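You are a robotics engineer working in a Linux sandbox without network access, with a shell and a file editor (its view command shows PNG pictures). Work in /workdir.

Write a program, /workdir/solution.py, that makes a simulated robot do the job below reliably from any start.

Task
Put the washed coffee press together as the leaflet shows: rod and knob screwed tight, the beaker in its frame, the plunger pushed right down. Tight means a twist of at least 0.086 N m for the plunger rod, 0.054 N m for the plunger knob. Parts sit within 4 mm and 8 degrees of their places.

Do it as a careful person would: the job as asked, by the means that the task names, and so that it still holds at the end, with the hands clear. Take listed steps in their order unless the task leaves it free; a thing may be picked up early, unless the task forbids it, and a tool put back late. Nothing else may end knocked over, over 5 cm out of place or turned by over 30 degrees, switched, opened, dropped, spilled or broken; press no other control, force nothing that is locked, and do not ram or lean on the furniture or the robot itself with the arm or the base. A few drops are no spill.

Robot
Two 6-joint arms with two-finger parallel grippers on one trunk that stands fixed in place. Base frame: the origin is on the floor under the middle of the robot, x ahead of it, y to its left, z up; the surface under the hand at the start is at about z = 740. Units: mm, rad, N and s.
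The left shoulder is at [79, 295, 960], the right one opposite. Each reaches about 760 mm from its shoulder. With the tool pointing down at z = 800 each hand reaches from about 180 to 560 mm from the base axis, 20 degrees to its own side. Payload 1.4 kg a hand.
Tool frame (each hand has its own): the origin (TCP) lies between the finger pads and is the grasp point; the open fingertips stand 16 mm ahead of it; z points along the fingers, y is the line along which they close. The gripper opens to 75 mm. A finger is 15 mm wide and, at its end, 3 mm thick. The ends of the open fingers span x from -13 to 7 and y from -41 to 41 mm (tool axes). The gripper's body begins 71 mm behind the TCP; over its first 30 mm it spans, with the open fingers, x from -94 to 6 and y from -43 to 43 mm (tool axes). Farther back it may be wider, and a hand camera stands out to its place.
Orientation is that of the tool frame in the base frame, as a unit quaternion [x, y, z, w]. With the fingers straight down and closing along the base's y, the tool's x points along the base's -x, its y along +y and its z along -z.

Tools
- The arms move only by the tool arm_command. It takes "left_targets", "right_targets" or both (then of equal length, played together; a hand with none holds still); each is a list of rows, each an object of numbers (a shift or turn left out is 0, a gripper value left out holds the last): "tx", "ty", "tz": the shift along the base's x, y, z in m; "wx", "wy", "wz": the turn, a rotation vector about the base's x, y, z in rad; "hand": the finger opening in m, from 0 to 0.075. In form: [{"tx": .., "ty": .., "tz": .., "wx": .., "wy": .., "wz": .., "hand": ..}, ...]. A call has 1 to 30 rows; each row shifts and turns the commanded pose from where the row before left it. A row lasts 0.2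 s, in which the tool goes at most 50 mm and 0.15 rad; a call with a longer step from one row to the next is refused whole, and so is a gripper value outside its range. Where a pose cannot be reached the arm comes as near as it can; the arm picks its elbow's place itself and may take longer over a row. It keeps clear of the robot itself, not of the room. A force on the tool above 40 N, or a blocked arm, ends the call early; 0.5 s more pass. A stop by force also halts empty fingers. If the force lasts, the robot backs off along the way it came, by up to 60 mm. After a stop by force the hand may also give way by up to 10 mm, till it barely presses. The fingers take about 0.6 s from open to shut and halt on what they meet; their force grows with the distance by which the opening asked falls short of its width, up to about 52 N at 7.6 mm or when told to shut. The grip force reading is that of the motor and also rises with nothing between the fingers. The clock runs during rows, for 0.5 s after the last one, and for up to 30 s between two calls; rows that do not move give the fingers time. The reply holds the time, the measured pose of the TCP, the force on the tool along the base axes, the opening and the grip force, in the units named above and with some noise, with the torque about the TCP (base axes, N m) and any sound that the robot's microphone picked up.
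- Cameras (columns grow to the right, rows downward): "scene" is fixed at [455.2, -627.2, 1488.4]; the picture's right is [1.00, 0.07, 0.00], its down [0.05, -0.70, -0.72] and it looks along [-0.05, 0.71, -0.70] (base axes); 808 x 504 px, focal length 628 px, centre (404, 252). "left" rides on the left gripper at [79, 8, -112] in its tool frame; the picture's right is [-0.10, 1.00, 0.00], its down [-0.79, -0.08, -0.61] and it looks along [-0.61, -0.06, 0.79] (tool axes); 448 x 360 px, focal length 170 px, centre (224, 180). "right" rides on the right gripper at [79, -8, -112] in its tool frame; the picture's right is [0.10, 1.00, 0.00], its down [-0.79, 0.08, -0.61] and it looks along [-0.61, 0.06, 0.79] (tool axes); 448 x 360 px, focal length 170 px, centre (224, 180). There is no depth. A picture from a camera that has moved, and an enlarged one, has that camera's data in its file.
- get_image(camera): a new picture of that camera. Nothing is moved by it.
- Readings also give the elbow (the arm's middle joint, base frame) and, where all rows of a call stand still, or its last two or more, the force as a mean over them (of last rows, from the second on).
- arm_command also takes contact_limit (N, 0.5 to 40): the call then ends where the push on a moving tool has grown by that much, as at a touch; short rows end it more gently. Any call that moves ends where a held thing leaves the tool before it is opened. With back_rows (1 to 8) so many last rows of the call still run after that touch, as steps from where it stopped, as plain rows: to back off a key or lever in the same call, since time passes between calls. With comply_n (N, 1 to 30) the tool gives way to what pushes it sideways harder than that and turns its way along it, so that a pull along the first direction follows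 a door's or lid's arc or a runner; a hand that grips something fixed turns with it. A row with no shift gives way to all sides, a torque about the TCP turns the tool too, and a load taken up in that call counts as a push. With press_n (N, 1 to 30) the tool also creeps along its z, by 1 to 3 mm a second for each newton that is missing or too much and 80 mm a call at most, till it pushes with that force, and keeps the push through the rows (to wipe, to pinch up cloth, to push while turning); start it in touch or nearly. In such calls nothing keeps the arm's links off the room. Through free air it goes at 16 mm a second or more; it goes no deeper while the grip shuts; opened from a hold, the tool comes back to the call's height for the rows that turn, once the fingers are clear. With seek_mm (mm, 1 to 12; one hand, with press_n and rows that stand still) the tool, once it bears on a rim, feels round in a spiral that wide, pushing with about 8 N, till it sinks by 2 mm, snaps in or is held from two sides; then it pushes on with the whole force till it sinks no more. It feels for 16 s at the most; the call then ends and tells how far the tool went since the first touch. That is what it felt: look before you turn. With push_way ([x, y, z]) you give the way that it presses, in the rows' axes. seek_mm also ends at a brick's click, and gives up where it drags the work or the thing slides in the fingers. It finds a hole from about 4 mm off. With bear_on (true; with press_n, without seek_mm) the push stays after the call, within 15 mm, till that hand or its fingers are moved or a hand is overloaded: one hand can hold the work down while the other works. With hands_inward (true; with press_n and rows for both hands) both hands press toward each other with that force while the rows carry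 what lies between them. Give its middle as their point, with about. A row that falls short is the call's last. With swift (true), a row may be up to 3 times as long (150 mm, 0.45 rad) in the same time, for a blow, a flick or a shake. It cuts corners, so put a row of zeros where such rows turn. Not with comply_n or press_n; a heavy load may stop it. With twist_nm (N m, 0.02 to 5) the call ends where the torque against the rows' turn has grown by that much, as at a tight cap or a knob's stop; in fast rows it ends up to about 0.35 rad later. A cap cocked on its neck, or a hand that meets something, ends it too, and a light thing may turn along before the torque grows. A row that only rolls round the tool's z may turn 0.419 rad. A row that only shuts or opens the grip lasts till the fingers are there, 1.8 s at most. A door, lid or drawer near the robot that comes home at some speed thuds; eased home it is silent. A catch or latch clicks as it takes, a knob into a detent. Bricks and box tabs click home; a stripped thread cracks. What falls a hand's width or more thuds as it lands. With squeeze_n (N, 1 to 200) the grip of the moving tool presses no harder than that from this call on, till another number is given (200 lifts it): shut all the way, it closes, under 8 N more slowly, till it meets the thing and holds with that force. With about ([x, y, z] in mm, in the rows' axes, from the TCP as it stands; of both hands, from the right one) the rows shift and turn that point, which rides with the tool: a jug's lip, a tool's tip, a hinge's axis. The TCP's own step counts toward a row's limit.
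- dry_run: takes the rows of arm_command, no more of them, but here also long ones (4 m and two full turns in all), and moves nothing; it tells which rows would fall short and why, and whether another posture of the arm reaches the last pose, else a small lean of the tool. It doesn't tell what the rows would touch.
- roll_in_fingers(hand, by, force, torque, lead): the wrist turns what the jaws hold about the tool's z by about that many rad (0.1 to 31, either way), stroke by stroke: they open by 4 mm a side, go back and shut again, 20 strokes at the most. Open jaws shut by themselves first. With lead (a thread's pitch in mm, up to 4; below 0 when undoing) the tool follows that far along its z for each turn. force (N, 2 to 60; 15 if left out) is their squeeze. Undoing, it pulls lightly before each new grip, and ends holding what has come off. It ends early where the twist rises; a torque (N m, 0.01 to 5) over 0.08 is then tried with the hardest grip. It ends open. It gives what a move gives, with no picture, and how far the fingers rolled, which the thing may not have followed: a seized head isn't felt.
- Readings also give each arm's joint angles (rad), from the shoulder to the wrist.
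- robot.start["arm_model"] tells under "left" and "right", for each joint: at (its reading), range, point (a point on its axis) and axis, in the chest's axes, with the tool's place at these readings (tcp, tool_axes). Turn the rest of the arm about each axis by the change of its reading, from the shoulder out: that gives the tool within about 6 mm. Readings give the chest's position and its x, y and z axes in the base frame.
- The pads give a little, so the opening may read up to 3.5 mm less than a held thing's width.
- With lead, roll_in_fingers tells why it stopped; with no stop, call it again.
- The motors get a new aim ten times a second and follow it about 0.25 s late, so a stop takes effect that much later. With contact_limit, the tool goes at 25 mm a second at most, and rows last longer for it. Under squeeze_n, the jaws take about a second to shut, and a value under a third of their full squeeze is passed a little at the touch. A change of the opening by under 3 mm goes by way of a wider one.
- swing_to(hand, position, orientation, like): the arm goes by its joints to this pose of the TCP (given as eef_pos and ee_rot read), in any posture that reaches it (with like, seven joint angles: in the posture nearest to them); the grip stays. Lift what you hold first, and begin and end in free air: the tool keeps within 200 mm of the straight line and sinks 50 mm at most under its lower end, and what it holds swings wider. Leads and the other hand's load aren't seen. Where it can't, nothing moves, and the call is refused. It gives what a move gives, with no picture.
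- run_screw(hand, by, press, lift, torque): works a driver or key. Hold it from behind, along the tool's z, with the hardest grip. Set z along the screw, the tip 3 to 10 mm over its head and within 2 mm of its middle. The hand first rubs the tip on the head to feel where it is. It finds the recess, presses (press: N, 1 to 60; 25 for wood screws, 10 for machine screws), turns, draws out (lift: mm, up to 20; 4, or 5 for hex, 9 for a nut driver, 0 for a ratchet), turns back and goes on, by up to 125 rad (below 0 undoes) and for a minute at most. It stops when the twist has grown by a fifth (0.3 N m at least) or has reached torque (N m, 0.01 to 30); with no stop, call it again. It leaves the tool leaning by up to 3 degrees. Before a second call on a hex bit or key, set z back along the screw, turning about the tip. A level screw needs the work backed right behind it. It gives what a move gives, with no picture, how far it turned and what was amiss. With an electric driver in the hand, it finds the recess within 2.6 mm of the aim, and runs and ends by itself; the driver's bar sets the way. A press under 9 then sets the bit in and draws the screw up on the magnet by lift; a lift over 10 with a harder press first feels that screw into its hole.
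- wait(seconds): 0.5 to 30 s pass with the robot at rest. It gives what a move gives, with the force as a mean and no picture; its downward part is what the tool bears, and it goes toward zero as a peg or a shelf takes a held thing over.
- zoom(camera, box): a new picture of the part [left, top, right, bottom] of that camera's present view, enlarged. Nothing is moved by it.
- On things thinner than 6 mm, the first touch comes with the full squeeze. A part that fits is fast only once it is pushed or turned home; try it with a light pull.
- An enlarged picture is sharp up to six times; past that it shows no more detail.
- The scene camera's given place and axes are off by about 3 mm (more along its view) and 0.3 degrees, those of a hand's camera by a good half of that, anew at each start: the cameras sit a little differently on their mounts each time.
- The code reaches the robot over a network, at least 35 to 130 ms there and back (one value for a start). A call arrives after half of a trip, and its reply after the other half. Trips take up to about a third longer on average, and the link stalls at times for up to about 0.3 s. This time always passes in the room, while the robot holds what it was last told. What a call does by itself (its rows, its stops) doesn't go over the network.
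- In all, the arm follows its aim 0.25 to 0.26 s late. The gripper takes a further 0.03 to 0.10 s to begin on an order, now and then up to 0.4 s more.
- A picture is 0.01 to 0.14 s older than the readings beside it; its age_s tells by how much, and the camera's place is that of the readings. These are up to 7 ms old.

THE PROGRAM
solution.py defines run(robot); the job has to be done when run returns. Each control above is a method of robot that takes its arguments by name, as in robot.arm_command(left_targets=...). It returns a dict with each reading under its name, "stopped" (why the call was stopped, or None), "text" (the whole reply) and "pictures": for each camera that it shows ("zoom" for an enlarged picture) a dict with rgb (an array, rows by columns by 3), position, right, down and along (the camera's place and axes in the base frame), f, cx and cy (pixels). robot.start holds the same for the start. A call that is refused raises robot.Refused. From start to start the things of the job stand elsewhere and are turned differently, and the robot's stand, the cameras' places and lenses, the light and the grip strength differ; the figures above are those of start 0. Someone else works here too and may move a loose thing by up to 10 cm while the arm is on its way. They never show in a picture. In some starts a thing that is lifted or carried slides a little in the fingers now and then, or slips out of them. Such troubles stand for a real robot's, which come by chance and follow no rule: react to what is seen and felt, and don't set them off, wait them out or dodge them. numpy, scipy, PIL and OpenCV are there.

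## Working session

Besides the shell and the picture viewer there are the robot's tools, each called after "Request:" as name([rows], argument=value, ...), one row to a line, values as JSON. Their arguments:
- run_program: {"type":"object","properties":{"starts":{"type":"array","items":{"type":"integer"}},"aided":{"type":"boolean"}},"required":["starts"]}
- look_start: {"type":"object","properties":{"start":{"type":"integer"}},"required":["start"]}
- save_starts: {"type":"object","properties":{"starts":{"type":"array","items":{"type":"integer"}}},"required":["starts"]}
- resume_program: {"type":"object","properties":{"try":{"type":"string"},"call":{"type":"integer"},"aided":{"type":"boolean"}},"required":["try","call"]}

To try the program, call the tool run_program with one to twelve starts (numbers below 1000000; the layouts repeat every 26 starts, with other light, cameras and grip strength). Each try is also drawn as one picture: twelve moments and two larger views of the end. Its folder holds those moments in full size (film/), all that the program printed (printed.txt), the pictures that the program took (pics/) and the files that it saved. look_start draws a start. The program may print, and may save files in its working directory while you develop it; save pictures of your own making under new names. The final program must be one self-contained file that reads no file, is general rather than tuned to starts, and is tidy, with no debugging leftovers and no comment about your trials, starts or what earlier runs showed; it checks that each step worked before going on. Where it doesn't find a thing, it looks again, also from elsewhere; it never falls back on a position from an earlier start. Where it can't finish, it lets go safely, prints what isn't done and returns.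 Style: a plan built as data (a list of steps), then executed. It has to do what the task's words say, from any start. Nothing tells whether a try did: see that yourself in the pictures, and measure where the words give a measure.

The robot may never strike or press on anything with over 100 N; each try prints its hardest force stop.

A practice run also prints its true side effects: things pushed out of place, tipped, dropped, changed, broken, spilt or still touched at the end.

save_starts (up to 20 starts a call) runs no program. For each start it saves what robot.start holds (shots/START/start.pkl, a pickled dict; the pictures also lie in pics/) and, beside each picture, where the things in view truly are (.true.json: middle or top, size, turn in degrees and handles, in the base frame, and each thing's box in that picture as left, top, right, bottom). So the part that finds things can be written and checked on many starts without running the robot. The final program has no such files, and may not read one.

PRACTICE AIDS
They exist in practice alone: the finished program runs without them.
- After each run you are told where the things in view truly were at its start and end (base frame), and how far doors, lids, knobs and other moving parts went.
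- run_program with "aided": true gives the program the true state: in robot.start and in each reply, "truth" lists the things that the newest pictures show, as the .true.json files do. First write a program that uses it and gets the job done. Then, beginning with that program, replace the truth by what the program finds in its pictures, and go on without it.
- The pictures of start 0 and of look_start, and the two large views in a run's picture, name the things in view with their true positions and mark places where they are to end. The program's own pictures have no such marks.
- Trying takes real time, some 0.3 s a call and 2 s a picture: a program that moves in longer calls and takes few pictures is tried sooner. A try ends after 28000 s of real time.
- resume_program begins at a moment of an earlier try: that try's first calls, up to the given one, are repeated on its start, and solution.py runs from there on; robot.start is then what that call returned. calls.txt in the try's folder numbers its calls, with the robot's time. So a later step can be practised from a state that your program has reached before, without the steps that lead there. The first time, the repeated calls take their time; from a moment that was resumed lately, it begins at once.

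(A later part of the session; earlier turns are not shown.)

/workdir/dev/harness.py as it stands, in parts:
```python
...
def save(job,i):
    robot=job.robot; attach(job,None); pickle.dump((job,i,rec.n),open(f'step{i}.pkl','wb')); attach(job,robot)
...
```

View /workdir/runs/057_start271/film.png

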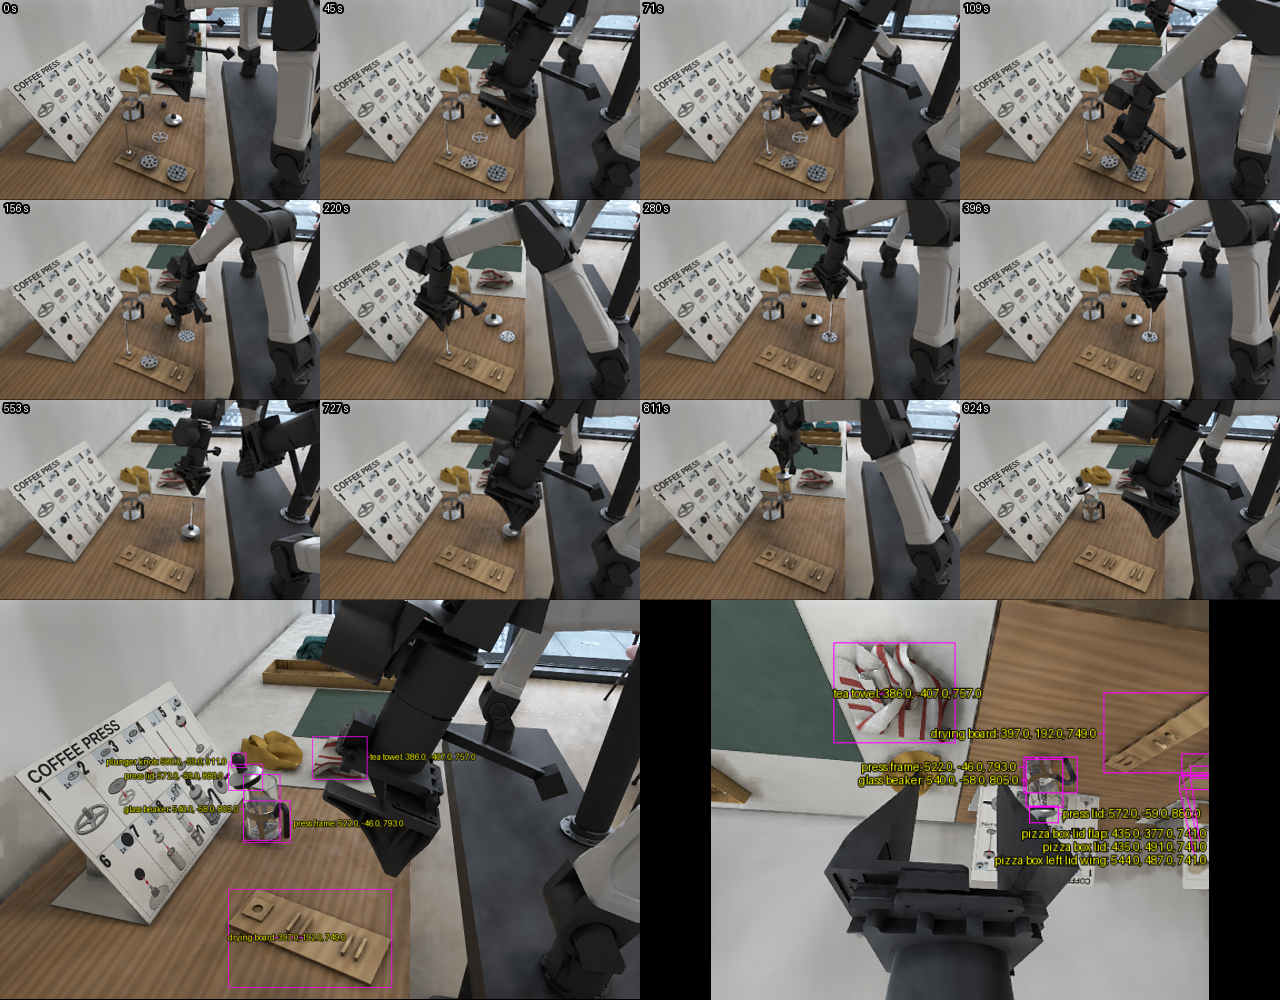

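```bash
cd /workdir; cat src/h_job.py
```

```text
# ---------------------------------------------------------------- handling the parts

@dataclass
class Grip:
    """How a part is held: at which height and how far ahead of the TCP, how wide it is at most there, how hard.

    The hand leans by one of the tilts, and comes and goes the way (up, back). The part can slide down between the
    fingers by slack and still be held.
    """
    height: float
    ahead: float
    width: float
    force: float = 48.0
    opening: float = OPEN
    tilts: tuple = (0.26, 0.4, 0.55, 0.7, 0.1, 0.85, 1.0)
    way: tuple = (1, 0)
    slack: float = 0.0

    def clear(self, distance):
        return distance * np.array(self.way)


@dataclass
class Fitting:
    """How a part goes onto another; heights are on the axis of that other one.

    The part's entry, a height on its own axis, is lined up with the mouth within tolerance and dipped in.
    The hand then slides it further or screws it down, bearing on it with push, and its foot ends at seat.
    The fingers' squeeze limits the twist on a thread. The cameras take in span round the mouth.
    """
    part: str
    onto: str
    mouth: float
    seat: float
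    dip: float
    tolerance: float
    entry: float = 0.0
    slide: float = 0.0
    push: float = 0.0
    squeeze: float = 200.0
    span: float = 45.0


GRIPS = {
    "cross plate": Grip(12.5, 10, 8, opening=34),
    "mesh disc": Grip(0.5, 9, 60.4),
    "spring plate": Grip(1.5, 9, 59.4),
    "rod": Grip(128, 2, 6, 200, opening=30),
    "lid": Grip(32, 9, 19.3, opening=44, tilts=(0.4, 0.55, 0.26, 0.7, 0.85)),
    "knob": Grip(12.5, 8, 26.6, opening=45),
    "plunger": Grip(160.5, 5, 26.6, 200, opening=52, tilts=(0.55, 0.7, 0.4, 0.9, 1.1, 1.25)),
    "beaker": Grip(74, 9, 65.8, tilts=(1.22, 1.18, 1.26), way=(0, 1), slack=40),
    "hanging plunger": Grip(122, 9, 71, way=(0, 1), slack=15),
}
# Where a hand goes to look over the table: x, y towards its own side, z, heading and tilt.
SURVEY = ((310, 140, 1010, -0.2, 0.3), (340, 200, 1010, -0.3, 0.75), (480, 130, 1080, -0.4, 0.6),
          (320, 260, 1000, 0.2, 0.45), (330, 60, 980, -0.5, 0.6), (480, 300, 1080, 0, 0.6),
          (400, 230, 980, -0.7, 0.5), (260, 200, 980, -0.5, 0.1))


class Job(Planner):
    """The steps of the job."""

    def __init__(self, robot):
        super().__init__(robot)
        self.mishaps, self.strokes = (Trouble, robot.Refused, np.linalg.LinAlgError, cv2.error), {}
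        self.plunger_parts, self.plunger_in = {}, False

    def seek(self, things, enough, roam):
        """Looks over the table from one place after another till all the things have been seen well enough.

        At first they are sought within roam of where they were, then everywhere. Once the survey is over, a thing
        that shows plainly at its old place outweighs any single match elsewhere.
        """
        holder = self.things["frame"]
        for round_, (x, y, z, yaw, tilt) in enumerate(SURVEY):
            for arm in self.arms:
                if arm.held or all(thing.merit > enough for thing in things) and holder.handle is not None:
                    continue
                self.retire(arm.other)
                self.travel(arm, pointing([x, y * arm.outward, z], yaw * arm.outward, tilt))
                for box in TILES:
                    view = self.snap(arm, box)
                    for thing in self.standing():
                        plain = self.track(arm, view, thing) > 0.8 * thing.shape.quality
                        thing.merit += 1.1 * (plain and len(self.fixtures) > 0)
                    self.spot(arm, view, [thing for thing in things if thing.merit > enough], 70)
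                    doubtful = [thing for thing in things if thing.merit <= enough]
                    self.spot(arm, view, doubtful, roam if round_ < 3 else np.inf)
                    view.pose = arm.eye
                    self.note_wood(view)
                    if holder.known and holder.handle is None:
                        self.find_handle(view)
        missing = [thing.name for thing in things if not thing.known]
        if missing:
            raise Trouble("could not find the " + ", the ".join(missing))

    def pair(self, fit):
        return self.things[fit.part], self.things[fit.onto]

    # ---- taking and leaving

    @staticmethod
    def lies_flat(thing):
        """Whether a thing lies so low that only the very fingertips can take it."""
        return GRIPS[thing.name].height < 5 and thing.foot[2] < TABLE + 13

    def grasp(self, thing, foot, tilt):
        """A tool pose that holds the thing, were its foot there; it is still to be turned about the upright."""
        grip = GRIPS[thing.name]
        if self.lies_flat(thing):
            return pointing(foot, 0, tilt) @ frame(-FINGERTIP)
        return pointing(foot + Z * grip.height, 0, tilt) @ frame(-Z * grip.ahead)

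    @staticmethod
    def headings(thing):
        """The headings at which the fingers close level across a disc that lies aslant; none if any will do."""
        if GRIPS[thing.name].height > 5 or norm(thing.axis[:2]) < 0.06:
            return []
        return np.arctan2(*thing.axis[1::-1]) + np.add.outer([0, np.pi], [-0.3, 0, 0.3]).ravel()

    def delivery(self, arm, thing, tool, goal, near, slide):
        """The best turn, as (cost, pose), of a tool pose that holds a thing at the goal, slides it and leaves it."""
        grip = GRIPS[thing.name]
        gap = self.gauge(arm, grip.width + 10, [thing, *near], (thing, inv(tool) @ frame(goal)), alone=True)
        return self.stance(arm, tool, goal, gap, [(30 + grip.slack, 0), (-slide, 0), grip.clear(45) - [slide, 0]])

    def choose_grasp(self, thing, foot, goal, near=(), slide=0.0):
        """The arm and tool pose that best take the thing, were its foot there, and then can put that at the goal."""
        grip, best = GRIPS[thing.name], (np.inf, None, None)
        for arm, (rank, tilt) in product(self.arms, enumerate(grip.tilts)):
            if arm.held or 0.3 * rank > best[0]:
                continue
            gap = self.gauge(arm, grip.opening, [thing, thing.base or thing], alone=True)
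            tool = self.grasp(thing, foot, tilt)
            cost, pose = self.stance(arm, tool, foot, gap, [(30, 0), grip.clear(55)], self.headings(thing))
            if cost + 0.3 * rank < best[0]:
                cost += 0.3 * rank + self.delivery(arm, thing, self.grasp(thing, goal, tilt), goal, near, slide)[0]
                best = min(best, (cost, arm, pose), key=lambda choice: choice[0])
        if best[1] is None:
            raise Trouble(f"no way to take the {thing.name}")
        return best[1:]

    def relocate(self, arm, thing):
        """Searches, from where an arm is, for a thing that is not where it was."""
        thing.merit = 0.0
        self.belief.loosen(thing.index, spread(4, 0, 0))
        self.belief.loosen(arm.play, 2 * PLAY)
        view = self.snap(arm, [74, 0, 374, 241])
        if not (self.track(arm, view, thing) or self.spot(arm, view, [thing], 130)):
            raise Trouble(f"the {thing.name} is not where it was")

    def pick(self, thing, goal, near=(), slide=0.0):
        """Takes a thing up so that it can be brought to the goal; gives the arm that holds it."""
        grip = GRIPS[thing.name]
        for _ in range(4):
            if thing.holder:
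                break
            arm, pose = self.choose_grasp(thing, thing.foot, goal, near, slide)
            offset = inv(frame(thing.foot)) @ pose
            self.retire(arm.other)
            self.travel(arm, lifted(pose, *grip.clear(55)))
            arm.grip(grip.opening)
            if not self.look(arm, thing)[0] or norm(difference(frame(thing.foot) @ offset, pose)) > 20:
                self.relocate(arm, thing)
                continue
            arm.glide(lifted(frame(thing.foot) @ offset, *grip.clear(12 + 20 * grip.way[1])))
            if self.look(arm, thing)[0]:
                self.close_on(arm, thing, frame(thing.foot) @ offset)
            if not thing.holder:
                arm.send([arm.rest()])
                arm.grip(grip.opening)
                arm.glide(lifted(frame(thing.foot) @ offset, *grip.clear(55)))
        if not thing.holder:
            raise Trouble(f"could not take the {thing.name}")
        return thing.holder

    def close_on(self, arm, thing, pose):
        """Goes to a tool pose, shuts the fingers on a thing and lifts it; a beaker that slides is let go again."""
        grip = GRIPS[thing.name]
        arm.reach(lifted(pose, 7 * self.lies_flat(thing)))
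        if self.lies_flat(thing):
            arm.glide(lifted(pose, -3), 1.5, 5, touch=True)
            if arm.tool[2, 3] > pose[2, 3] + 5:
                return
        arm.grip(0, grip.force)
        if self.between(arm, thing):
            local, thing.origin = inv(arm.tool) @ thing.pose, thing.foot
            local[1, 3] -= apply(local, Z * grip.height)[1]
            thing.put(local, [1.5, 0.8, 1.5, 0.02, 0.05, 0.02], arm)
            arm.held = thing
            arm.glide(lifted(arm.tool, 30), 6, touch=True)
            drop = self.lid_drop(arm) if self.plunger_in else 0
            if drop > 5:
                self.lower(arm, thing.origin + Z * (min(drop, 30) - 2))
                self.release(arm)
                thing.stand(thing.origin, 4)
            else:
                self.check_hold(arm)

    @staticmethod
    def between(arm, thing):
        """Whether the fingers stand as wide as the thing."""
        return -4.8 < arm.opening - GRIPS[thing.name].width < 0

    def check_hold(self, arm):
        if not self.between(arm, arm.held):
            raise Trouble(f"the {arm.held.name} is out of the hand")

    def release(self, arm):
        arm.send([arm.rest()])
        arm.grip(min(GRIPS[arm.held.name].width + 18, OPEN))
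        arm.held.rest, arm.held.fallen, arm.held = 0.0, False, None

    @staticmethod
    def upright(arm):
        """The tool pose that stands an arm's load upright on its foot."""
        return spun(arm.tool, arm.held.foot, lean_between(arm.held.axis, Z))

    def arrival(self, arm, goal, near=(), slide=0.0):
        """The best tool pose that holds an arm's load upright with its foot at the goal."""
        thing = arm.held
        pose = self.delivery(arm, thing, frame(goal - thing.foot) @ self.upright(arm), goal, near, slide)[1]
        if pose is None:
            raise Trouble(f"no way to bring the {thing.name} to its place")
        return pose

    def free_place(self, thing, rise=0.0, slide=0.0, onward=None):
        """The best free place where a thing stands already or to which it can be brought, by rise above the table.

        From there it must be possible to take it on to the fitting onward, if one is given.
        """
        for place in self.free_places(thing):
            with suppress(Trouble):
                if thing.holder:
                    self.arrival(thing.holder, place + Z * rise, slide=slide)
                elif thing.fallen or norm(place - thing.foot) > 1:
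                    self.choose_grasp(thing, thing.foot, place)
                if onward:
                    base = self.things[onward.onto]
                    self.choose_grasp(thing, place, base.point(onward.mouth), [base], onward.slide)
                return place + Z * rise
        if thing.holder:
            raise Trouble(f"no place to put the {thing.name} down")
        return thing.foot

    def carry(self, arm, goal, near=(), slide=0.0):
        """Brings an arm's load, upright, to a little above the place where its foot is to be."""
        self.retire(arm.other)
        self.travel(arm, lifted(self.arrival(arm, goal, near, slide), 30 + GRIPS[arm.held.name].slack))

    def lower(self, arm, place, push=0.0):
        """Takes an arm's load down, upright, till its foot is at a place."""
        arm.glide(frame(place - arm.held.foot) @ self.upright(arm), 5, push, touch=True)

    def set_down(self, arm, place, slide=0.0):
        """Stands an arm's load at a place; the hand goes on down by slide before it lets go."""
        thing = arm.held
        self.carry(arm, place, slide=slide)
        self.look(arm, thing)
        self.lower(arm, place - Z * (2 + slide))
        place = thing.foot
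        self.release(arm)
        thing.stand(place, 2, thing)
        arm.glide(lifted(arm.tool, *GRIPS[thing.name].clear(45)))
        if not self.look(arm, thing)[0]:
            raise Trouble(f"the {thing.name} does not stand where it was put")

    # ---- putting one part on another

    def watch(self, arm, target, fit, covered=False):
        """Measures an arm's load and its target with both cameras; a covered target need not show."""
        thing, eyes = arm.held, (arm.other, arm)
        for span in (fit.span, 200, 200):
            seen = np.any([self.look(eye, target, thing, near=target.point(fit.mouth), span=span) for eye in eyes], 0)
            self.check_hold(arm)
            if seen[1] and (seen[0] or covered):
                return
            self.belief.loosen(target.index, spread(3, 0, 0) * ~seen[0])
            self.belief.loosen(thing.index, spread(3, 3, 0.1) * ~seen[1])
        raise Trouble(f"lost sight of the {(target if seen[1] else thing).name}")

    def align(self, arm, target, fit, aside, hover=10.5):
        """Holds the load so that the shoulder alone can take its entry to the mouth; gives how far it is above."""
        thing = arm.held
        for round_ in range(12):
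            self.watch(arm, target, fit)
            point, goal = thing.point(fit.entry), target.point(fit.mouth) + aside
            way, lean = arm.posture.jacobian(point)[:3, 1], lean_between(thing.axis, target.axis)
            above = (point - goal)[2]
            miss = norm(point - goal - way * above / way[2])
            if norm(lean) > 0.04 or miss > 4 + round_ or abs(above - hover) > 6:
                arm.glide(frame(goal + way * hover / way[2] - point) @ spun(arm.tool, point, lean), 6)
            elif miss > fit.tolerance:
                arm.trim(point, goal, way, fit.tolerance / 2)
            else:
                return above
        raise Trouble(f"could not line the {thing.name} up")

    def entered(self, arm, target, fit):
        """Whether the entry of an arm's load is seen to be dipped into the target's mouth."""
        thing = arm.held
        self.belief.loosen(target.index, spread(2, 0, 0))
        self.belief.loosen(thing.index, [0.5, 0.2, 0.5, 0.01, 0.03, 0.01])
        self.watch(arm, target, fit, covered=True)
        offset = thing.point(fit.entry) - target.point(fit.mouth)
        inside = offset[2] < -0.6 * fit.dip and norm(offset[:2]) < 28 and thing.axis[2] > 0.985
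        if inside:
            target.stand(thing.point(fit.entry), 1.5, thing)
        return inside

    def post(self, watcher, target, height, across=None):
        """Brings a camera to where it sees a target's axis about a height."""
        around = 8 * np.array([0 * X, X, -X, Y, -Y])
        points = np.vstack([target.point(height + up) + around for up in (-8, 0, 10, 25)])
< truncated lines 316-363 >
...reak

    def leave(self, arm, base, level):
        """Lets a part go on its base and draws the hand off."""
        thing = arm.held
        self.release(arm)
        thing.mount(base, level, 2)
        arm.glide(lifted(arm.tool, *GRIPS[thing.name].clear(max(45, base.point(base.height + 35)[2] - arm.tool[2, 3]))))

    def measure(self, eyes, thing, doubt):
        """Measures the level at which a thing sits on its base; tells whether it was seen."""
        base = thing.base
        base.stand(base.foot, 2, base)
        thing.mount(base, thing.level, doubt)
        seen = np.any([self.look(eye, base, thing, near=thing.foot, span=2.5 * base.height) for eye in eyes], 0)[1]
        thing.level = (thing.foot - base.foot)[2]
        return seen

    def confirm(self, fit, leeway=2.5):
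        """Makes sure, if need be from other places, that a part is down at its seat, and adds it to its base."""
        thing, base = self.pair(fit)
        for watcher in (None, *self.arms):
            if watcher:
                base.stand(base.foot, 4, base)
                self.retire(watcher.other)
                self.post(watcher, base, fit.seat + thing.height / 2)
            thing.level = fit.seat
            eyes = [eye for eye in self.arms if norm(eye.eye[:3, 3] - thing.point(thing.height)) < 400]
            if eyes and self.measure(eyes, thing, leeway) and thing.level < fit.seat + leeway:
                return thing.merge(fit.seat)
        raise Trouble(f"the {thing.name} is not seen to be down on the {base.name}")

    @staticmethod
    def stroke(arm, path, push):
        """Turns through true joint angles, pushing down harder towards the end; gives the twist there."""
        arm.send(arm.leads(path, np.interp(np.arange(len(path))[::-1], [3, 7], [push, 7])), swift=True)
        twist = arm.twist
        arm.send([arm.rest()])
        return twist

    def hangs(self, arm, base, level):
        """Whether a base is seen to hang from an arm's load, whose foot is at that level on it."""
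        thing, place = arm.held, base.foot
        for doubt in (1, 2.5):
            deviation = spread(doubt + 0.015 * level, 1.5, 0.02 * doubt)
            base.put(thing.pose @ frame(-Z * level), deviation, like=thing.jacobian())
            view = self.snap(arm, self.window(arm, [base], 3))
            self.track(arm, view, thing)
            if self.track(arm, view, base, 0.34 if "lid" in base.parts else 0.26):
                return True
        base.stand(place, 6)
        return False

    def carry_hanging(self, arm, base, level):
        """Brings a base that hangs from an arm's load to a little above a free place."""
        thing, own = arm.held, arm.held.parts
        thing.parts, base.known = {**own, **{name: foot - level for name, foot in base.parts.items()}}, False
        try:
            self.carry(arm, self.free_place(thing, level))
        finally:
            thing.parts = own

    def choose_winding(self, thing, base):
        """The arm and tool pose that turn a thing on its base with the longest strokes."""
        best = 0.0, None, None
        for tilt, arm in product((0.26, 0.4, 0.55, 0.7), self.arms):
            gap = self.gauge(arm, GRIPS[thing.name].width + 18, [thing, base], alone=True)
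            pose = self.stance(arm, self.grasp(thing, thing.foot, tilt), thing.foot, gap, [(45, 0)])[1]
            if pose is not None:
                angle = np.ptp(self.sweep(arm, pose, thing.foot, gap, arm.swing(pose, thing.foot)))
                at_hand = norm(arm.tool[:3, 3] - pose[:3, 3]) < 80
                best = max(best, (angle - tilt + 0.3 * at_hand, arm, pose), key=lambda way: way[0])
        if best[1] is None:
            raise Trouble(f"no way to turn the {thing.name}")
        return best[1:]

    # ---- the steps; each can be taken up again after a mishap

    def survey(self):
        """Finds all the parts; their places tell where the drying board lies and the leaflet leans behind them."""
        self.seek(list(self.things.values()), 1.4, np.inf)
        self.area = cv2.convexHull(np.float32([thing.foot[:2] for thing in self.standing()]))
        mesh, rod = (self.things[name].foot for name in ("mesh disc", "rod"))
        self.fixtures = [(*place[:2], 62, TABLE + 8) for place in np.linspace(mesh, rod, 7)]
        self.fixtures += [(*self.things[name].foot[:2], 26, TABLE + 18) for name in ("mesh disc", "spring plate")]
        rear = unit((rod - mesh)[:2])
        last = max((thing.foot[:2] for thing in self.standing()), key=rear.dot)
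        self.fixtures += [(*(last + rear * (2000 + back)), 2000, TABLE + top)
                          for back, top in ((80, 90), (130, 180), (180, 270))]

    def make_room(self, name, reach, onward=None):
        """Stands a part where both hands can work on it, unless it is within reach of the nearer shoulder."""
        thing = self.things[name]
        if thing.holder or min(norm((thing.foot - arm.base)[:2]) for arm in self.arms) > reach:
            place = self.free_place(thing, onward=onward)
            if thing.holder or thing.fallen or norm(place - thing.foot) > 1:
                self.set_down(self.pick(thing, place), place)

    def stack(self, fit):
        """Puts a part onto or into another, takes it down as far as the hand can go, and lets it settle."""
        thing, base = self.pair(fit)
        if not thing.holder and norm((thing.foot - base.foot)[:2]) < 5:
            thing.mount(base, fit.seat, 2)
        if not thing.base:
            arm = self.insert(fit)
            if fit.slide:
                self.slide(arm, base, fit)
                if (thing.point(fit.entry) - base.foot)[2] > fit.mouth - 20:
                    raise Trouble(f"the {thing.name} sticks at the mouth of the {base.name}")
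            self.leave(arm, base, fit.seat)
        self.confirm(fit)

    def start_thread(self, fit):
        """Sets a part on its thread, turns it back and then forward, tries it with a light pull, and lets it go."""
        (thing, base), level = self.pair(fit), fit.mouth - fit.dip
        if thing.base:
            return
        arm = thing.holder
        if arm and self.hangs(arm, base, level):
            self.carry_hanging(arm, base, level)
        else:
            arm = self.present(thing, base, fit)
            self.dip(arm, base, fit)
            self.retire(arm.other)
            tool, centre, gap = self.upright(arm), thing.foot, self.gauge(arm, arm.opening + 18, [thing, base])
            first, last = self.sweep(arm, tool, centre, gap, arm.swing(tool, centre))
            last = np.clip(first - 1.2, last, arm.swing(tool, centre))
            arm.follow(arm.arc(tool, centre, min(first, last + 1.6)), 3, touch=True)
            self.stroke(arm, arm.arc(tool, centre, last), 7)
            arm.glide(lifted(arm.tool, 25), 6)
            if not self.hangs(arm, base, level):
                raise Trouble(f"the {thing.name} has not caught the thread")
        self.lower(arm, np.r_[thing.foot[:2], TABLE + level - 2])
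        base.stand(thing.foot, 3, thing)
        self.leave(arm, base, level)

    def tighten(self, fit, tight, slips=np.inf):
        """Screws a part down, stroke by stroke, till it is at its seat and the twist has grown well beyond tight.

        A part that a later step will tighten further is left when the fingers have slipped on it so many times there.
        """
        (thing, base), grip, strokes = self.pair(fit), GRIPS[fit.part], self.strokes.setdefault(fit.part, [])
        thing.mount(base, thing.level, 1.5)
        arm, pose = self.choose_winding(thing, base)
        offset, middle = inv(frame(thing.foot)) @ pose, arm.swing(pose, thing.foot)
        self.retire(arm.other)
        self.travel(arm, lifted(pose, 40))
        arm.grip(grip.width + 18)
        if not self.measure([arm], thing, 1.5):
            raise Trouble(f"the {thing.name} is not seen on its thread")
        arm.glide(frame(thing.foot) @ offset)
        while len(strokes) < 60:
            gap = self.gauge(arm, arm.opening, [thing, base])
            first, last = self.sweep(arm, frame(thing.foot) @ offset, thing.foot, gap, middle)
            arm.follow(arm.arc(frame(thing.foot) @ offset, thing.foot, first), swift=True)
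            if not (self.measure([arm], thing, 1) or self.measure([arm], thing, 2)):
                raise Trouble(f"the {thing.name} is not seen on its thread")
            pose = arm.swung(frame(thing.foot) @ offset, thing.foot, first)
            if norm(difference(pose, arm.tool)[:3]) > 2.5:
                arm.reach(pose, 2.5)
            arm.grip(0, fit.squeeze)
            if not self.between(arm, thing):
                raise Trouble(f"the fingers missed the {thing.name}")
            path = arm.arc(arm.tool, thing.point(grip.height), last)
            strokes.append((thing.level, self.stroke(arm, path, fit.push)))
            arm.grip(grip.width + 18)
            levels, twists = np.transpose(strokes)
            rises = np.sort(twists[levels < fit.seat + 1.5] - np.median(twists[:6]))
            if len(rises) > slips or len(rises) > 1 and rises[-2:].mean() > 1.25 * tight:
                arm.follow(arm.arc(frame(thing.foot) @ offset, thing.foot, middle), swift=True)
                arm.glide(lifted(arm.tool, 40))
                return self.confirm(fit)
        raise Trouble(f"the {thing.name} does not get tight")

    def sink_plunger(self, fit):
        """Puts the plunger into the beaker and pushes it to the bottom; the lid stays behind on the rim."""
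        plunger, beaker = self.pair(fit)
        plunger.name = "plunger"
        if not plunger.base:
            self.insert(fit)
            self.plunger_parts = plunger.parts
            plunger.base, plunger.parts = beaker, {name: plunger.parts[name] for name in ("rod", "knob")}
            beaker.parts["lid"] = fit.mouth - 12.5
        elif not plunger.holder:
            plunger.mount(beaker, plunger.level, 3)
            self.pick(plunger, beaker.point(fit.seat), [beaker])
        arm = plunger.holder
        self.slide(arm, beaker, fit)
        self.leave(arm, beaker, fit.seat)
        self.confirm(fit)
        self.plunger_in = True

    def seat_beaker(self, fit, plunger_fit):
        """Stands the beaker in its frame; a plunger that has come out of it on the way is first put back."""
        if not self.plunger_in:
            self.put_back()
            self.sink_plunger(plunger_fit)
        self.stack(fit)

    def withdraw(self):
        """Takes both hands clear of the work."""
        for arm in sorted(self.arms, key=lambda arm: -arm.tool[2, 3]):
            self.retire(arm)

    # ---- when a step goes wrong

    def lose_beaker(self, arm):
        """Puts down the plunger, which the fingers are left holding by its lid once the beaker has slid away."""
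        beaker, plunger, grip = arm.held, self.things["cross plate"], GRIPS["hanging plunger"]
        plunger.name, plunger.base, plunger.parts = "hanging plunger", None, self.plunger_parts
        plunger.put(inv(arm.tool) @ frame(apply(arm.tool, Z * grip.ahead) - Z * grip.height), spread(4, 4, 0.1), arm)
        arm.held, self.plunger_in, beaker.parts, beaker.fallen = plunger, False, {"beaker": 0.0}, True
        beaker.stand(beaker.origin, 30)
        self.put_back()

    def get_clear(self, arm):
        """Finds out what a hand still holds, and lifts it off the work."""
        arm.send([arm.rest()] * 3)
        thing = arm.held
        if thing and not GRIPS[thing.name].width / 2 < arm.opening < min(GRIPS[thing.name].width + 8, OPEN - 1):
            arm.held, thing.rest, thing.fallen, thing.merit = None, thing.shape.rest / 3, True, 0.0
            thing.stand(thing.foot, 30)
        if not arm.held:
            arm.grip(min(arm.opening + 18, OPEN))
        for _ in range(3):
            if arm.held or self.gauge(arm, arm.opening)(arm.true_angles) < 40:
                arm.glide(lifted(arm.tool, 14), 6, touch=True)
        if arm.held and self.plunger_in and not any(self.look(arm, thing)[0] for _ in range(2)):
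            self.lose_beaker(arm)

    def recover(self):
        """Takes both hands clear, and looks for what has been lost, or else for everything."""
        for arm in self.arms:
            with suppress(*self.mishaps):
                self.get_clear(arm)
        for thing in self.standing():
            if thing.base and thing.fallen:
                thing.base = None
                thing.stand(thing.foot, 30)
            elif thing.base:
                thing.merge(thing.level)
        if self.fixtures:
            loose = [thing for thing in self.things.values() if not thing.holder and not thing.base]
            lost = [thing for thing in loose if not thing.merit] or loose
            for thing in loose:
                thing.merit *= thing not in lost
                self.belief.loosen(thing.index, spread(5, 0, 0))
            self.seek(lost, 0.6, 130)

    def put_back(self, again=False):
        """Puts down what has slid in the fingers, or may have slid far, so that it can be gripped anew.

        A knob shows no turn in the fingers, so it is put down when a step goes wrong again and nothing hangs from it.
        """
        knob_too = again and all(thing.merit for thing in self.standing())
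        for arm in self.arms:
            name = arm.held and arm.held.name
            if name == "beaker":
                self.set_down(arm, arm.held.origin)
            elif name == "hanging plunger":
                self.set_down(arm, self.free_place(arm.held, slide=45), 45)
            elif (name == "plunger" and not arm.held.base or name == "knob" and knob_too
                  or name and not self.between(arm, arm.held)):
                self.set_down(arm, self.free_place(arm.held))

    def attempt(self, step, arguments):
        """Does a step, anew if it goes wrong; gives what was wrong the last time if it never works."""
        for number in range(6):
            try:
                return step(self, *arguments)
            except self.mishaps as mishap:
                reason = str(mishap)
            with suppress(*self.mishaps):
                self.recover()
            with suppress(*self.mishaps):
                self.put_back(again=number % 2)
        return reason

    def give_up(self):
        """Puts down what the hands hold, where there is room or where it was or right below, and takes them clear."""
        for arm, back in product(self.arms, (False, True)):
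            with suppress(*self.mishaps):
                if arm.held:
                    self.set_down(arm, arm.held.origin if back else self.free_place(arm.held))
        for arm in self.arms:
            with suppress(*self.mishaps):
                if arm.held:
                    self.lower(arm, np.r_[arm.held.foot[:2], TABLE])
                    self.release(arm)
        with suppress(*self.mishaps):
            self.withdraw()
```

```bash
cd /workdir; sed -n 312,366p src/h_job.py; cat src/z_run.py; python3 - <<'E'
import glob,os
f=sorted(glob.glob('runs/057_start271/pics/*.png'))
print(len(f)); print([os.path.basename(x) for x in f[-32:]])
E
```

```text
    def post(self, watcher, target, height, across=None):
        """Brings a camera to where it sees a target's axis about a height."""
        around = 8 * np.array([0 * X, X, -X, Y, -Y])
        points = np.vstack([target.point(height + up) + around for up in (-8, 0, 10, 25)])
        self.travel(watcher, self.lookout(watcher, points, [target], across))

    def present(self, thing, target, fit):
        """Holds a thing over its target, with the other hand's camera looking on; gives the arm that holds it."""
        arm = self.pick(thing, target.point(fit.mouth - fit.entry), [target], fit.slide)
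        watcher = arm.other
        self.carry(arm, target.point(fit.mouth - fit.entry), [target], fit.slide)
        self.check_hold(arm)
        self.look(arm, thing, target)
        self.post(watcher, target, fit.mouth, target.foot - arm.eye[:3, 3])
        self.orient(watcher, target)
        if GRIPS[thing.name].slack:
            self.look(watcher, thing)
        return arm

    def dip(self, arm, target, fit, aside=0.0):
        """Lines an arm's load up and dips its entry into the target's mouth, or a little aside of that."""
        descent = self.align(arm, target, fit, aside) + fit.dip + 3
        arm.descend(arm.held.point(fit.entry), descent)

    def insert(self, fit):
        """Takes a part and dips it onto or into its target till it is seen to be in; gives the arm that holds it.

        Later tries also wiggle it, and shift the aim along the watching camera's sight, where that is least sure.
        """
        thing, target = self.pair(fit)
        arm = self.present(thing, target, fit)
        sight = unit((target.foot - arm.other.eye[:3, 3]) * [1, 1, 0])
        for again, shift in enumerate((0, 0, 3, -3, 6, -6)):
            moves = (lambda: self.dip(arm, target, fit, sight * shift * fit.tolerance),
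                     lambda: arm.descend(thing.point(fit.entry), 6), lambda: arm.wiggle(thing.point(fit.entry), 3))
            for move in moves if again else moves[:2]:
                move()
                if self.entered(arm, target, fit):
                    return arm
            arm.glide(lifted(arm.tool, 14), 6)
        raise Trouble(f"the {thing.name} does not go onto the {target.name}")

    def slide(self, arm, base, fit):
        """Takes a load that has entered its base on down, then pushes it home; the base centres itself on it."""
        thing, end = arm.held, fit.mouth - fit.entry - fit.slide
        for force in (0, fit.push, 1.5 * fit.push + 3, 2 * fit.push + 4):
            with suppress(Trouble):
                self.lower(arm, base.point(end), force)
            base.stand(thing.foot, 2, thing)
            home = force >= fit.push and (thing.foot - base.foot)[2] < end + (3 if fit.push else 8)
            if home or not self.between(arm, thing):
                break

    def leave(self, arm, base, level):
        """Lets a part go on its base and draws the hand off."""
# ---------------------------------------------------------------- the plan

MESH = Fitting("mesh disc", "cross plate", mouth=18, seat=2.1, dip=6, tolerance=0.5)
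SPRING = Fitting("spring plate", "cross plate", mouth=18, seat=3.2, dip=6, tolerance=0.5)
ROD = Fitting("rod", "cross plate", mouth=18, seat=7, dip=5, tolerance=0.45, push=15)
LID = Fitting("lid", "cross plate", mouth=155, seat=12, dip=10, tolerance=0.5, entry=20, slide=88, span=200)
KNOB = Fitting("knob", "cross plate", mouth=155, seat=148, dip=2.5, tolerance=0.45, push=21, squeeze=35, span=70)
PLUNGER = Fitting("cross plate", "beaker", mouth=118.5, seat=3, dip=7, tolerance=0.6, entry=2.5, slide=112.5, push=10)
BEAKER = Fitting("beaker", "frame", mouth=73, seat=5.5, dip=8, tolerance=0.6, slide=65, push=3)

PLAN = [
    ("find the parts", Job.survey),
    ("stand the cross plate within reach of both hands", Job.make_room, "cross plate", 0),
    ("lay the mesh disc on the cross plate", Job.stack, MESH),
    ("lay the spring plate on the mesh disc", Job.stack, SPRING),
    ("set the rod on its thread", Job.start_thread, ROD),
    ("screw the rod tight", Job.tighten, ROD, 0.086, 7),
    ("slide the lid onto the rod", Job.stack, LID),
    ("set the knob on its thread", Job.start_thread, KNOB),
    ("screw the knob tight, and by it the rod once more", Job.tighten, KNOB, 0.086),
    ("bring the beaker nearer if it stands far off", Job.make_room, "beaker", 560, BEAKER),
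    ("push the plunger right down in the beaker", Job.sink_plunger, PLUNGER),
    ("stand the beaker in its frame", Job.seat_beaker, BEAKER, PLUNGER),
    ("take the hands clear", Job.withdraw),
]


def run(robot):
    job = Job(robot)
    for number, (_, step, *arguments) in enumerate(PLAN):
        reason = job.attempt(step, arguments)
        if reason:
            job.give_up()
            print(f"Stopped: {reason}. Not done: " + "; ".join(label for label, *_ in PLAN[number:]) + ".")
            return
    print("The coffee press is put together.")
159
['509_zoom.png', '515_zoom.png', '516_zoom.png', '518_zoom.png', '519_zoom.png', '521_zoom.png', '522_zoom.png', '529_zoom.png', '530_zoom.png', '535_zoom.png', '537_zoom.png', '544_zoom.png', '554_zoom.png', '555_zoom.png', '559_zoom.png', '561_zoom.png', '565_zoom.png', '568_zoom.png', '571_zoom.png', '572_zoom.png', '573_zoom.png', '574_zoom.png', '576_zoom.png', '577_zoom.png', '584_zoom.png', '585_zoom.png', '589_zoom.png', '590_zoom.png', '592_zoom.png', '593_zoom.png', '599_zoom.png', '600_zoom.png']
```

```bash
cd /workdir; cat src/f_scene.py; cat src/d_belief.py
```

```text
# ---------------------------------------------------------------- keeping track of the things

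# The halves of a hand camera's picture that look past the fingers, the course (out, up) of the frame's handle,
# the corners of the area to search, and a grid on the table's plane.
TILES = ([20, 0, 244, 180], [204, 0, 428, 180])
HANDLE = ((48, 88), (56, 97), (66, 98), (73, 88), (75, 72), (75, 56))
REGION = np.array([[200, -480], [740, 480]])
CELLS = np.moveaxis(np.mgrid[140:740:6, -480:480:6, TABLE:TABLE + 1][..., 0], 0, -1)


class Scene:
    """Both arms, the things on the table, and the ways of looking at them."""

    def __init__(self, robot):
        self.robot, self.belief = robot, Belief()
        self.arms = [Arm(robot, side, self.belief) for side in ("left", "right")]
        self.arms[1].other, self.arms[0].other = self.arms
        self.things = {name: Thing(self.belief, name) for name in SHAPES}
        self.fixtures, self.area, self.wood = [], None, np.zeros(CELLS.shape[:2])

    def standing(self, but=()):
        return [thing for thing in self.things.values() if thing.known and not thing.holder and thing not in but]

    def snap(self, arm, box):
        picture = self.robot.zoom(camera=arm.side, box=[float(edge) for edge in box])["pictures"]["zoom"]
        return View(picture, arm.eye, arm.tone)

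    def cover(self, thing):
        """A function that tells which points the hands or the other things hide from an eye."""
        hands = [(arm.opening, inv(arm.tool)) for arm in self.arms]
        others = [([(a, b, foot + low, foot + high) for shape, foot in other.stack for a, b, low, high in shape.solids],
                   inv(other.pose)) for other in self.things.values() if other.known and other is not thing]

        def hidden(points, eye):
            masks = [hidden_by_hand(opening, apply(back, points), apply(back, eye)) for opening, back in hands]
            masks += [hidden_by_solids(solids, apply(back, points), apply(back, eye), 0.4) for solids, back in others]
            return np.any(masks, 0)
        return hidden

    def doubt(self, arm, thing):
        """The covariance of a thing's pose against an arm's camera, and its deviation across the view."""
        jacobian = thing.jacobian() - arm.jacobian(thing.foot, of_camera=True)
        covariance = jacobian @ self.belief.covariance @ jacobian.T
        middle = thing.point(thing.height / 2)
        ray = unit(middle - arm.eye[:3, 3])
        across = (np.eye(3) - np.outer(ray, ray)) @ np.c_[np.eye(3), np.cross(np.eye(3), middle - thing.foot).T]
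        return covariance, np.sqrt(np.linalg.eigvalsh(across @ covariance @ across.T).max())

    def accept(self, arm, eye, thing, fit, limit=4.5):
        """Takes a fit, made from the camera pose eye, into the belief unless it is too far from what is expected."""
        middle = np.average(fit.points, axis=0, weights=fit.weights)
        ray, lean = middle - eye[:3, 3], 0.006 + 0.8 / max(np.ptp(fit.points @ fit.pose[:3, 2]), 25)
        flaws = np.c_[0.008 * np.r_[ray, 0, 0, 0], np.eye(6, 3) * (0.08 + 0.0004 * norm(ray)),
                      lean * np.r_[np.cross(np.eye(3), fit.pose[:3, 3] - middle).T, np.eye(3)],
                      np.r_[0, 0, 0, fit.pose[:3, 2]]]
        into = np.kron(np.eye(2), eye[:3, :3].T)
        noise, seen = into @ (fit.covariance + flaws @ flaws.T) @ into.T, inv(eye) @ fit.pose

        def model():
            jacobian = thing.jacobian() - arm.jacobian(thing.foot, of_camera=True)
            return difference(seen, inv(arm.eye) @ thing.pose), np.kron(np.eye(2), arm.eye[:3, :3].T) @ jacobian

        if self.belief.surprise(model, noise) > limit:
            return False
        self.belief.update(model, noise)
        return True

    def track(self, arm, view, thing, least=0.32):
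        """Measures a thing near its expected pose; gives the share of its outline that shows, or 0 if under least."""
        view.pose = arm.eye
        covariance, across = self.doubt(arm, thing)
        covariance = 4 * covariance + np.diag(spread(0.5, 0.5, 0.005) ** 2)
        hidden = self.cover(thing)
        fits = [view.fit(thing.stack, thing.pose, covariance, np.clip(2.5 * across, 0.8, 3), hidden)]
        if across > 1.5 or not fits[0] or fits[0].quality < 0.5:
            fits += [view.fit(thing.stack, frame(shift) @ thing.pose, covariance, 1.4, hidden)
                     for shift in view.shifts(thing.stack, thing.pose, across + 1, hidden, 2)]
        fits = sorted(filter(None, fits), key=lambda fit: -fit.quality)
        enough = max(np.interp(across, [3, 8], [least, least + 0.18]), 0.8 * fits[0].quality if fits else 0)
        accepted = (fit.quality for fit in fits if fit.quality > enough and self.accept(arm, view.pose, thing, fit))
        return next(accepted, 0)

    def trace(self, view, thing, poses, deviation, prior):
        """The best fit of a thing's outline alone, within about a deviation of any of the poses, or None."""
        hidden = self.cover(thing)
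        fits = [view.fit(thing.stack, frame(shift) @ pose, np.diag(prior ** 2), 2, hidden)
                for pose in poses for shift in view.shifts(thing.stack, pose, deviation, hidden, 1)]
        return max(filter(None, fits), key=lambda fit: fit.quality, default=None)

    def refit(self, arm, view, thing):
        """Searches a view for the other hand's load, which may have slid and turned; a ball shows no turn."""
        tool, tilts = thing.holder.tool, [0.0] if thing.shape.ball else np.linspace(-0.24, 0.24, 7)
        poses = [frame(-Z * drop) @ spun(thing.pose, tool[:3, 3], tool[:3, 1] * tilt)
                 for drop, tilt in product(np.arange(0, thing.height / 4, 14), tilts)]
        fit = self.trace(view, thing, poses, 5, spread(6, 6, 0.05))
        if not fit or fit.quality < (0.62 if thing.name == "beaker" else 0.75) * thing.shape.quality:
            return False
        self.belief.loosen(thing.index, difference(inv(tool) @ fit.pose, thing.local) * [1, 0, 1, 0, 1, 0])
        return self.accept(arm, view.pose, thing, fit)

    def search(self, view, thing, roam):
        """Likely poses of a standing thing in a view, within roam of its place, as (merit, fit).

        Glass takes on the look of what is behind it, so a lost beaker is also sought by its outline alone.
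        """
        low, high = REGION
        if thing.known:
            low, high = np.maximum(low, thing.foot[:2] - roam), np.minimum(high, thing.foot[:2] + roam)
        hidden, prior = self.cover(thing), np.diag(spread(20, 20, 0.12 if thing.fallen else 0.03) ** 2)
        shape, rise = thing.face
        for likeness, place in view.candidates(shape, TABLE + thing.rest + rise, low, high, 3):
            place = place - Z * rise
            ray = place + Z * thing.height / 2 - view.eye
            fits = [view.fit(thing.stack, frame(place + ray * depth), prior, 3.5, hidden) for depth in (0, -0.06, 0.06)]
            fit = max(filter(None, fits), key=lambda fit: fit.quality, default=None)
            if fit and fit.quality > 0.38:
                yield min(likeness, 1) * min(fit.quality / thing.shape.quality, 1.05), fit
        if thing.name == "beaker" and thing.known and not thing.merit:
            poses = [frame(thing.foot + [x, y, 0]) for x, y in product(range(-80, 81, 40), repeat=2)]
            fit = self.trace(view, thing, poses, 9, spread(20, 20, 0.03))
            if fit and len(fit.points) > 100:
                yield 0.85 * min(fit.quality / thing.shape.quality, 1.05), fit

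    def spot(self, arm, view, things, roam=np.inf):
        """Searches a view for things, the best matches first, and gives those that it found.

        Each sighting adds to a thing's merit; a match elsewhere counts only if it has more merit than that.
        """
        view.pose, found = arm.eye, []
        finds = [(merit - 0.2 * (thing.name == "beaker"), merit, thing, fit)
                 for thing in things for merit, fit in self.search(view, thing, roam) if merit > 0.68]
        for _, merit, thing, fit in sorted(finds, key=lambda find: -find[0]):
            place = apply(arm.eye @ inv(view.pose), fit.pose[:3, 3])
            rivals = [other for other in self.standing([thing]) if self.clash(thing, other, place, view.eye)]
            if thing in found or any(other in found or other.merit > merit for other in rivals):
                continue
            if thing.known and self.accept(arm, view.pose, thing, fit):
                thing.merit += merit
            elif merit > thing.merit and self.adopt(arm, view.pose, thing, fit, place):
                thing.merit = merit
            else:
                continue
            found.append(thing)
            for other in () if thing.fallen else rivals:
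                other.known, other.merit = False, 0.0
        return found

    @staticmethod
    def clash(thing, other, place, eye):
        """Whether a thing seen at a place rules the other out; a fallen thing may lie partly on another."""
        if thing.fallen or other.fallen:
            return norm(np.cross(other.foot - place, unit(place - eye))) < 12
        return norm((other.foot - place)[:2]) < 0.8 * (other.shape.radius + thing.shape.radius)

    def adopt(self, arm, eye, thing, fit, place):
        """Takes a fit as a thing's new place, if the thing can stand there at the size that it shows."""
        before = self.belief.mean.copy(), self.belief.covariance.copy(), thing.axes, thing.known
        thing.stand(place, 60)
        if self.accept(arm, eye, thing, fit):
            thing.handle = None
            return True
        self.belief.mean, self.belief.covariance, thing.axes, thing.known = before
        return False

    def find_handle(self, view):
        """Finds which way the frame's black handle points, if the view shows it."""
        holder = self.things["frame"]
        angles = np.linspace(0, 2 * np.pi, 120, endpoint=False)
        headings = np.c_[np.cos(angles), np.sin(angles), 0 * angles]
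        points = holder.foot + np.array([headings * out + Z * up for out, up in HANDLE]).transpose(1, 0, 2)
        seen = ~self.cover(holder)(points.reshape(-1, 3), view.eye).reshape(points.shape[:2])
        score = (view.sample(view.dark, view.project(points)) * seen).mean(1)
        score = (score + np.roll(score, 1) + np.roll(score, -1)) / 3
        if score.max() > 0.6:
            holder.handle = headings[score.argmax()]

    def lid_drop(self, arm):
        """How far under its place the lid's black underside shows, from below, to the hand that holds the beaker."""
        view, drops = self.snap(arm, self.window(arm, [arm.held], 3)), np.arange(0, 80, 2)
        points = [[arm.held.point(133 - drop) + arm.tool[:3, 1] * aside for aside in (-20, -15, -10, 10, 15, 20)]
                  for drop in drops]
        bright = np.clip(np.median(view.sample(view.colour[..., 0], view.project(points)), 1), 0, 1)
        bands = np.convolve(bright + drops / 200, np.ones(18), "valid")
        return drops[bands.argmin()]

    def note_wood(self, view):
        """Lets a view vote for the cells of the table's plane that it shows as wood, and against the others."""
        pixels = view.project(CELLS)
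        self.wood += (view.sample(view.inside, pixels) > 0.99) * np.where(view.sample(view.cool, pixels) < 0.07, 1, -3)

    def table(self):
        """The outline of as much of the table as has been seen."""
        return cv2.convexHull(np.float32(CELLS[cv2.erode(np.uint8(self.wood > 0), np.ones((3, 3))) > 0, :2]))

    def window(self, arm, things, margin, near=None, span=45):
        """The part of an arm's picture that shows the things, or what of them is within span of the point near."""
        back, low, high = inv(arm.eye), [], []
        for thing in things:
            balls = thing.balls(thing.pose)
            if near is not None:
                distance = norm(balls[:, :3] - near, axis=1)
                balls = balls[distance < max(span, distance.min() + 28)]
            local = apply(back, balls[:, :3])
            depth = np.maximum(local[:, 2:], 20)
            pixels = arm.size / 2 + arm.focal * local[:, :2] / depth
            room = arm.focal * (balls[:, 3:] + margin + 2 * self.doubt(arm, thing)[1]) / depth * 1.2
            low.append((pixels - room).min(0))
            high.append((pixels + room).max(0))
        low, high = np.clip(np.min(low, 0), 0, arm.size), np.clip(np.max(high, 0), 0, arm.size)
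        half = arm.size / 2 * np.clip(((high - low) / arm.size).max(), 1 / 6, 1)
        centre = np.clip((low + high) / 2, half, arm.size - half)
        return np.r_[centre - half, centre + half]

    def look(self, arm, *things, **part):
        """Measures things in one enlarged picture; tells for each whether it was seen."""
        view = self.snap(arm, self.window(arm, things, 3, **part))

        def search(thing):
            if thing.holder:
                return thing.holder is not arm and self.refit(arm, view, thing)
            return self.doubt(arm, thing)[1] > 2 and bool(self.spot(arm, view, [thing], 25))
        return [self.track(arm, view, thing) or search(thing) for thing in things]

    def orient(self, arm, target):
        """Lets a camera that has just come measure the whole of a target and the things round it."""
        around = [thing for thing in self.standing() if norm(thing.foot - target.foot) < 170]
        view = self.snap(arm, self.window(arm, around if self.doubt(arm, target)[1] > 3 else [target], 0))
        for thing in sorted(around, key=lambda thing: -thing.shape.quality):
            self.track(arm, view, thing)


# ---------------------------------------------------------------- what the robot believes

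class Belief:
    """One Kalman filter over the errors of both arms and the poses of all things."""

    def __init__(self):
        self.mean, self.covariance = np.zeros(0), np.zeros((0, 0))

    def add(self, deviation, mean=0.0):
        index = slice(len(self.mean), len(self.mean) + len(deviation))
        self.mean = np.pad(self.mean, (0, len(deviation)))
        self.covariance = np.pad(self.covariance, (0, len(deviation)))
        self.reset(index, mean, deviation)
        return index

    def reset(self, index, mean, deviation, like=None):
        """Sets a block anew; like is the Jacobian of what it is derived from."""
        rows = np.zeros_like(self.covariance[index]) if like is None else like @ self.covariance
        self.mean[index], self.covariance[index], self.covariance[:, index] = mean, rows, rows.T
        self.covariance[index, index] = 0 if like is None else rows @ like.T
        self.loosen(index, deviation)

    def loosen(self, index, deviation):
        self.covariance[index, index] += np.diag(np.square(deviation))

    def fade(self, index, keep, deviation):
        self.mean[index] *= keep
        self.covariance[index] *= keep
        self.covariance[:, index] *= keep
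        self.loosen(index, np.sqrt(1 - keep ** 2) * np.asarray(deviation))

    def surprise(self, model, noise):
        """How many deviations a measurement lies from what is expected."""
        residual, jacobian = model()
        return np.sqrt(residual @ np.linalg.solve(jacobian @ self.covariance @ jacobian.T + noise, residual))

    def update(self, model, noise):
        """Takes in a measurement; model gives its residual and Jacobian at the present mean."""
        prior = self.mean
        for _ in range(3):
            residual, jacobian = model()
            gain = np.linalg.solve(jacobian @ self.covariance @ jacobian.T + noise, jacobian @ self.covariance).T
            self.mean = prior + gain @ (residual + jacobian @ (self.mean - prior))
        rest = np.eye(len(prior)) - gain @ jacobian
        self.covariance = rest @ self.covariance @ rest.T + gain @ noise @ gain.T


def spread(across, up, lean):
    """Deviations of a pose."""
    return np.array([across, across, up, lean, lean, lean])


class Thing:
    """A part, or a stack of parts on one axis, that stands in the room or rides in a hand."""

    def __init__(self, belief, name):
        self.belief, self.name, self.shape = belief, name, SHAPES[name]
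        self.parts = {name: 0.0}
        self.index, self.axes = belief.add(np.ones(6)), np.eye(3)
        self.holder, self.known, self.merit = None, False, 0.0
        self.rest, self.fallen, self.handle = self.shape.rest, False, None
        self.base, self.level, self.origin = None, 0.0, None

    @property
    def stack(self):
        return [(SHAPES[name], foot) for name, foot in self.parts.items()]

    @property
    def face(self):
        """The widest shape, by which the thing is recognised, and the height of its foot."""
        return max(self.stack, key=lambda entry: entry[0].radius)

    @property
    def local(self):
        """The pose in the frame of the hand that holds it, else in the room."""
        state = self.belief.mean[self.index]
        return frame(state[:3], turn(state[3:]) @ self.axes)

    @property
    def pose(self):
        return self.holder.tool @ self.local if self.holder else self.local

    @property
    def foot(self):
        return self.pose[:3, 3]

    @property
    def axis(self):
        return self.pose[:3, 2]

    @property
    def height(self):
        return max(foot + shape.height for shape, foot in self.stack)

    def point(self, height):
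        return self.foot + self.axis * height

    def put(self, local, deviation, holder=None, like=None):
        self.axes, self.holder, self.known = local[:3, :3], holder, True
        self.belief.reset(self.index, np.r_[local[:3, 3], 0, 0, 0], deviation, like)

    def stand(self, place, deviation, guide=None):
        """Takes it to stand upright on its support, about at a place that is known from the thing guide."""
        like = guide and guide.jacobian() * spread(1, 0, 0)[:, None]
        up, lean = (3 + self.rest, 0.08) if self.fallen else (0.2, 0.003)
        self.put(frame([*place[:2], TABLE + self.rest]), spread(deviation, up, lean), like=like)

    def mount(self, base, level, doubt):
        """Takes it to sit on the axis of a standing thing, about at a level, and to be measured on its own."""
        base.parts = {name: foot for name, foot in base.parts.items() if name not in self.parts}
        self.put(base.pose @ frame(Z * level), spread(0.25, doubt, 0.01), like=base.jacobian())
        self.base, self.level = base, level

    def merge(self, level):
        """Makes it a part of the thing that it sits on."""
        self.base.parts.update({name: level + foot for name, foot in self.parts.items()})
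        self.known, self.level = False, level

    def jacobian(self):
        result = self.holder.jacobian(self.foot) if self.holder else np.zeros((6, len(self.belief.mean)))
        result[:, self.index] = np.kron(np.eye(2), self.holder.tool[:3, :3] if self.holder else np.eye(3))
        return result

    def columns(self):
        """Upright cylinders (x, y, radius, top) that enclose it."""
        return [(*self.foot[:2], shape.radius, self.foot[2] + foot + shape.height) for shape, foot in self.stack]

    def handle_columns(self):
        """Upright cylinders that enclose the frame's handle, or every place where it may be."""
        if self.name != "frame":
            return []
        if self.handle is None:
            return [(*self.foot[:2], 84, self.foot[2] + 107)]
        return [(*(self.foot + self.handle * out)[:2], 8, self.foot[2] + top)
                for out, top in ((48, 99), (60, 107), (73, 101))]

    def balls(self, pose=np.eye(4)):
        """Balls (x, y, z, radius) that roughly cover it in a pose."""
        result = []
        for shape, foot in self.stack:
            rim = [] if shape.radius < 15 else 0.85 * shape.radius * np.exp(1j * np.arange(8) * np.pi / 4)
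            for height in np.linspace(0, shape.height, int(1.5 + shape.height / 25)):
                result.append((0, 0, foot + height, min(shape.radius, 8)))
                result += [(point.real, point.imag, foot + height, 6) for point in rim]
        result = np.array(result)
        return np.c_[apply(pose, result[:, :3]), result[:, 3]]
```

```bash
cd /workdir; python3 - <<'E'
import glob,os
from PIL import Image, ImageDraw
f=sorted(glob.glob('runs/057_start271/pics/*.png'))[-25:]
W,H=360,290
im=Image.new('RGB',(W*5,H*5))
for i,x in enumerate(f):
    t=Image.open(x).convert('RGB').resize((W,H)); ImageDraw.Draw(t).text((4,4),os.path.basename(x),fill=(255,255,0))
    im.paste(t,(W*(i%5),H*(i//5)))
im.save('/tmp/m271.png')
E
```

```text
(no output)
```

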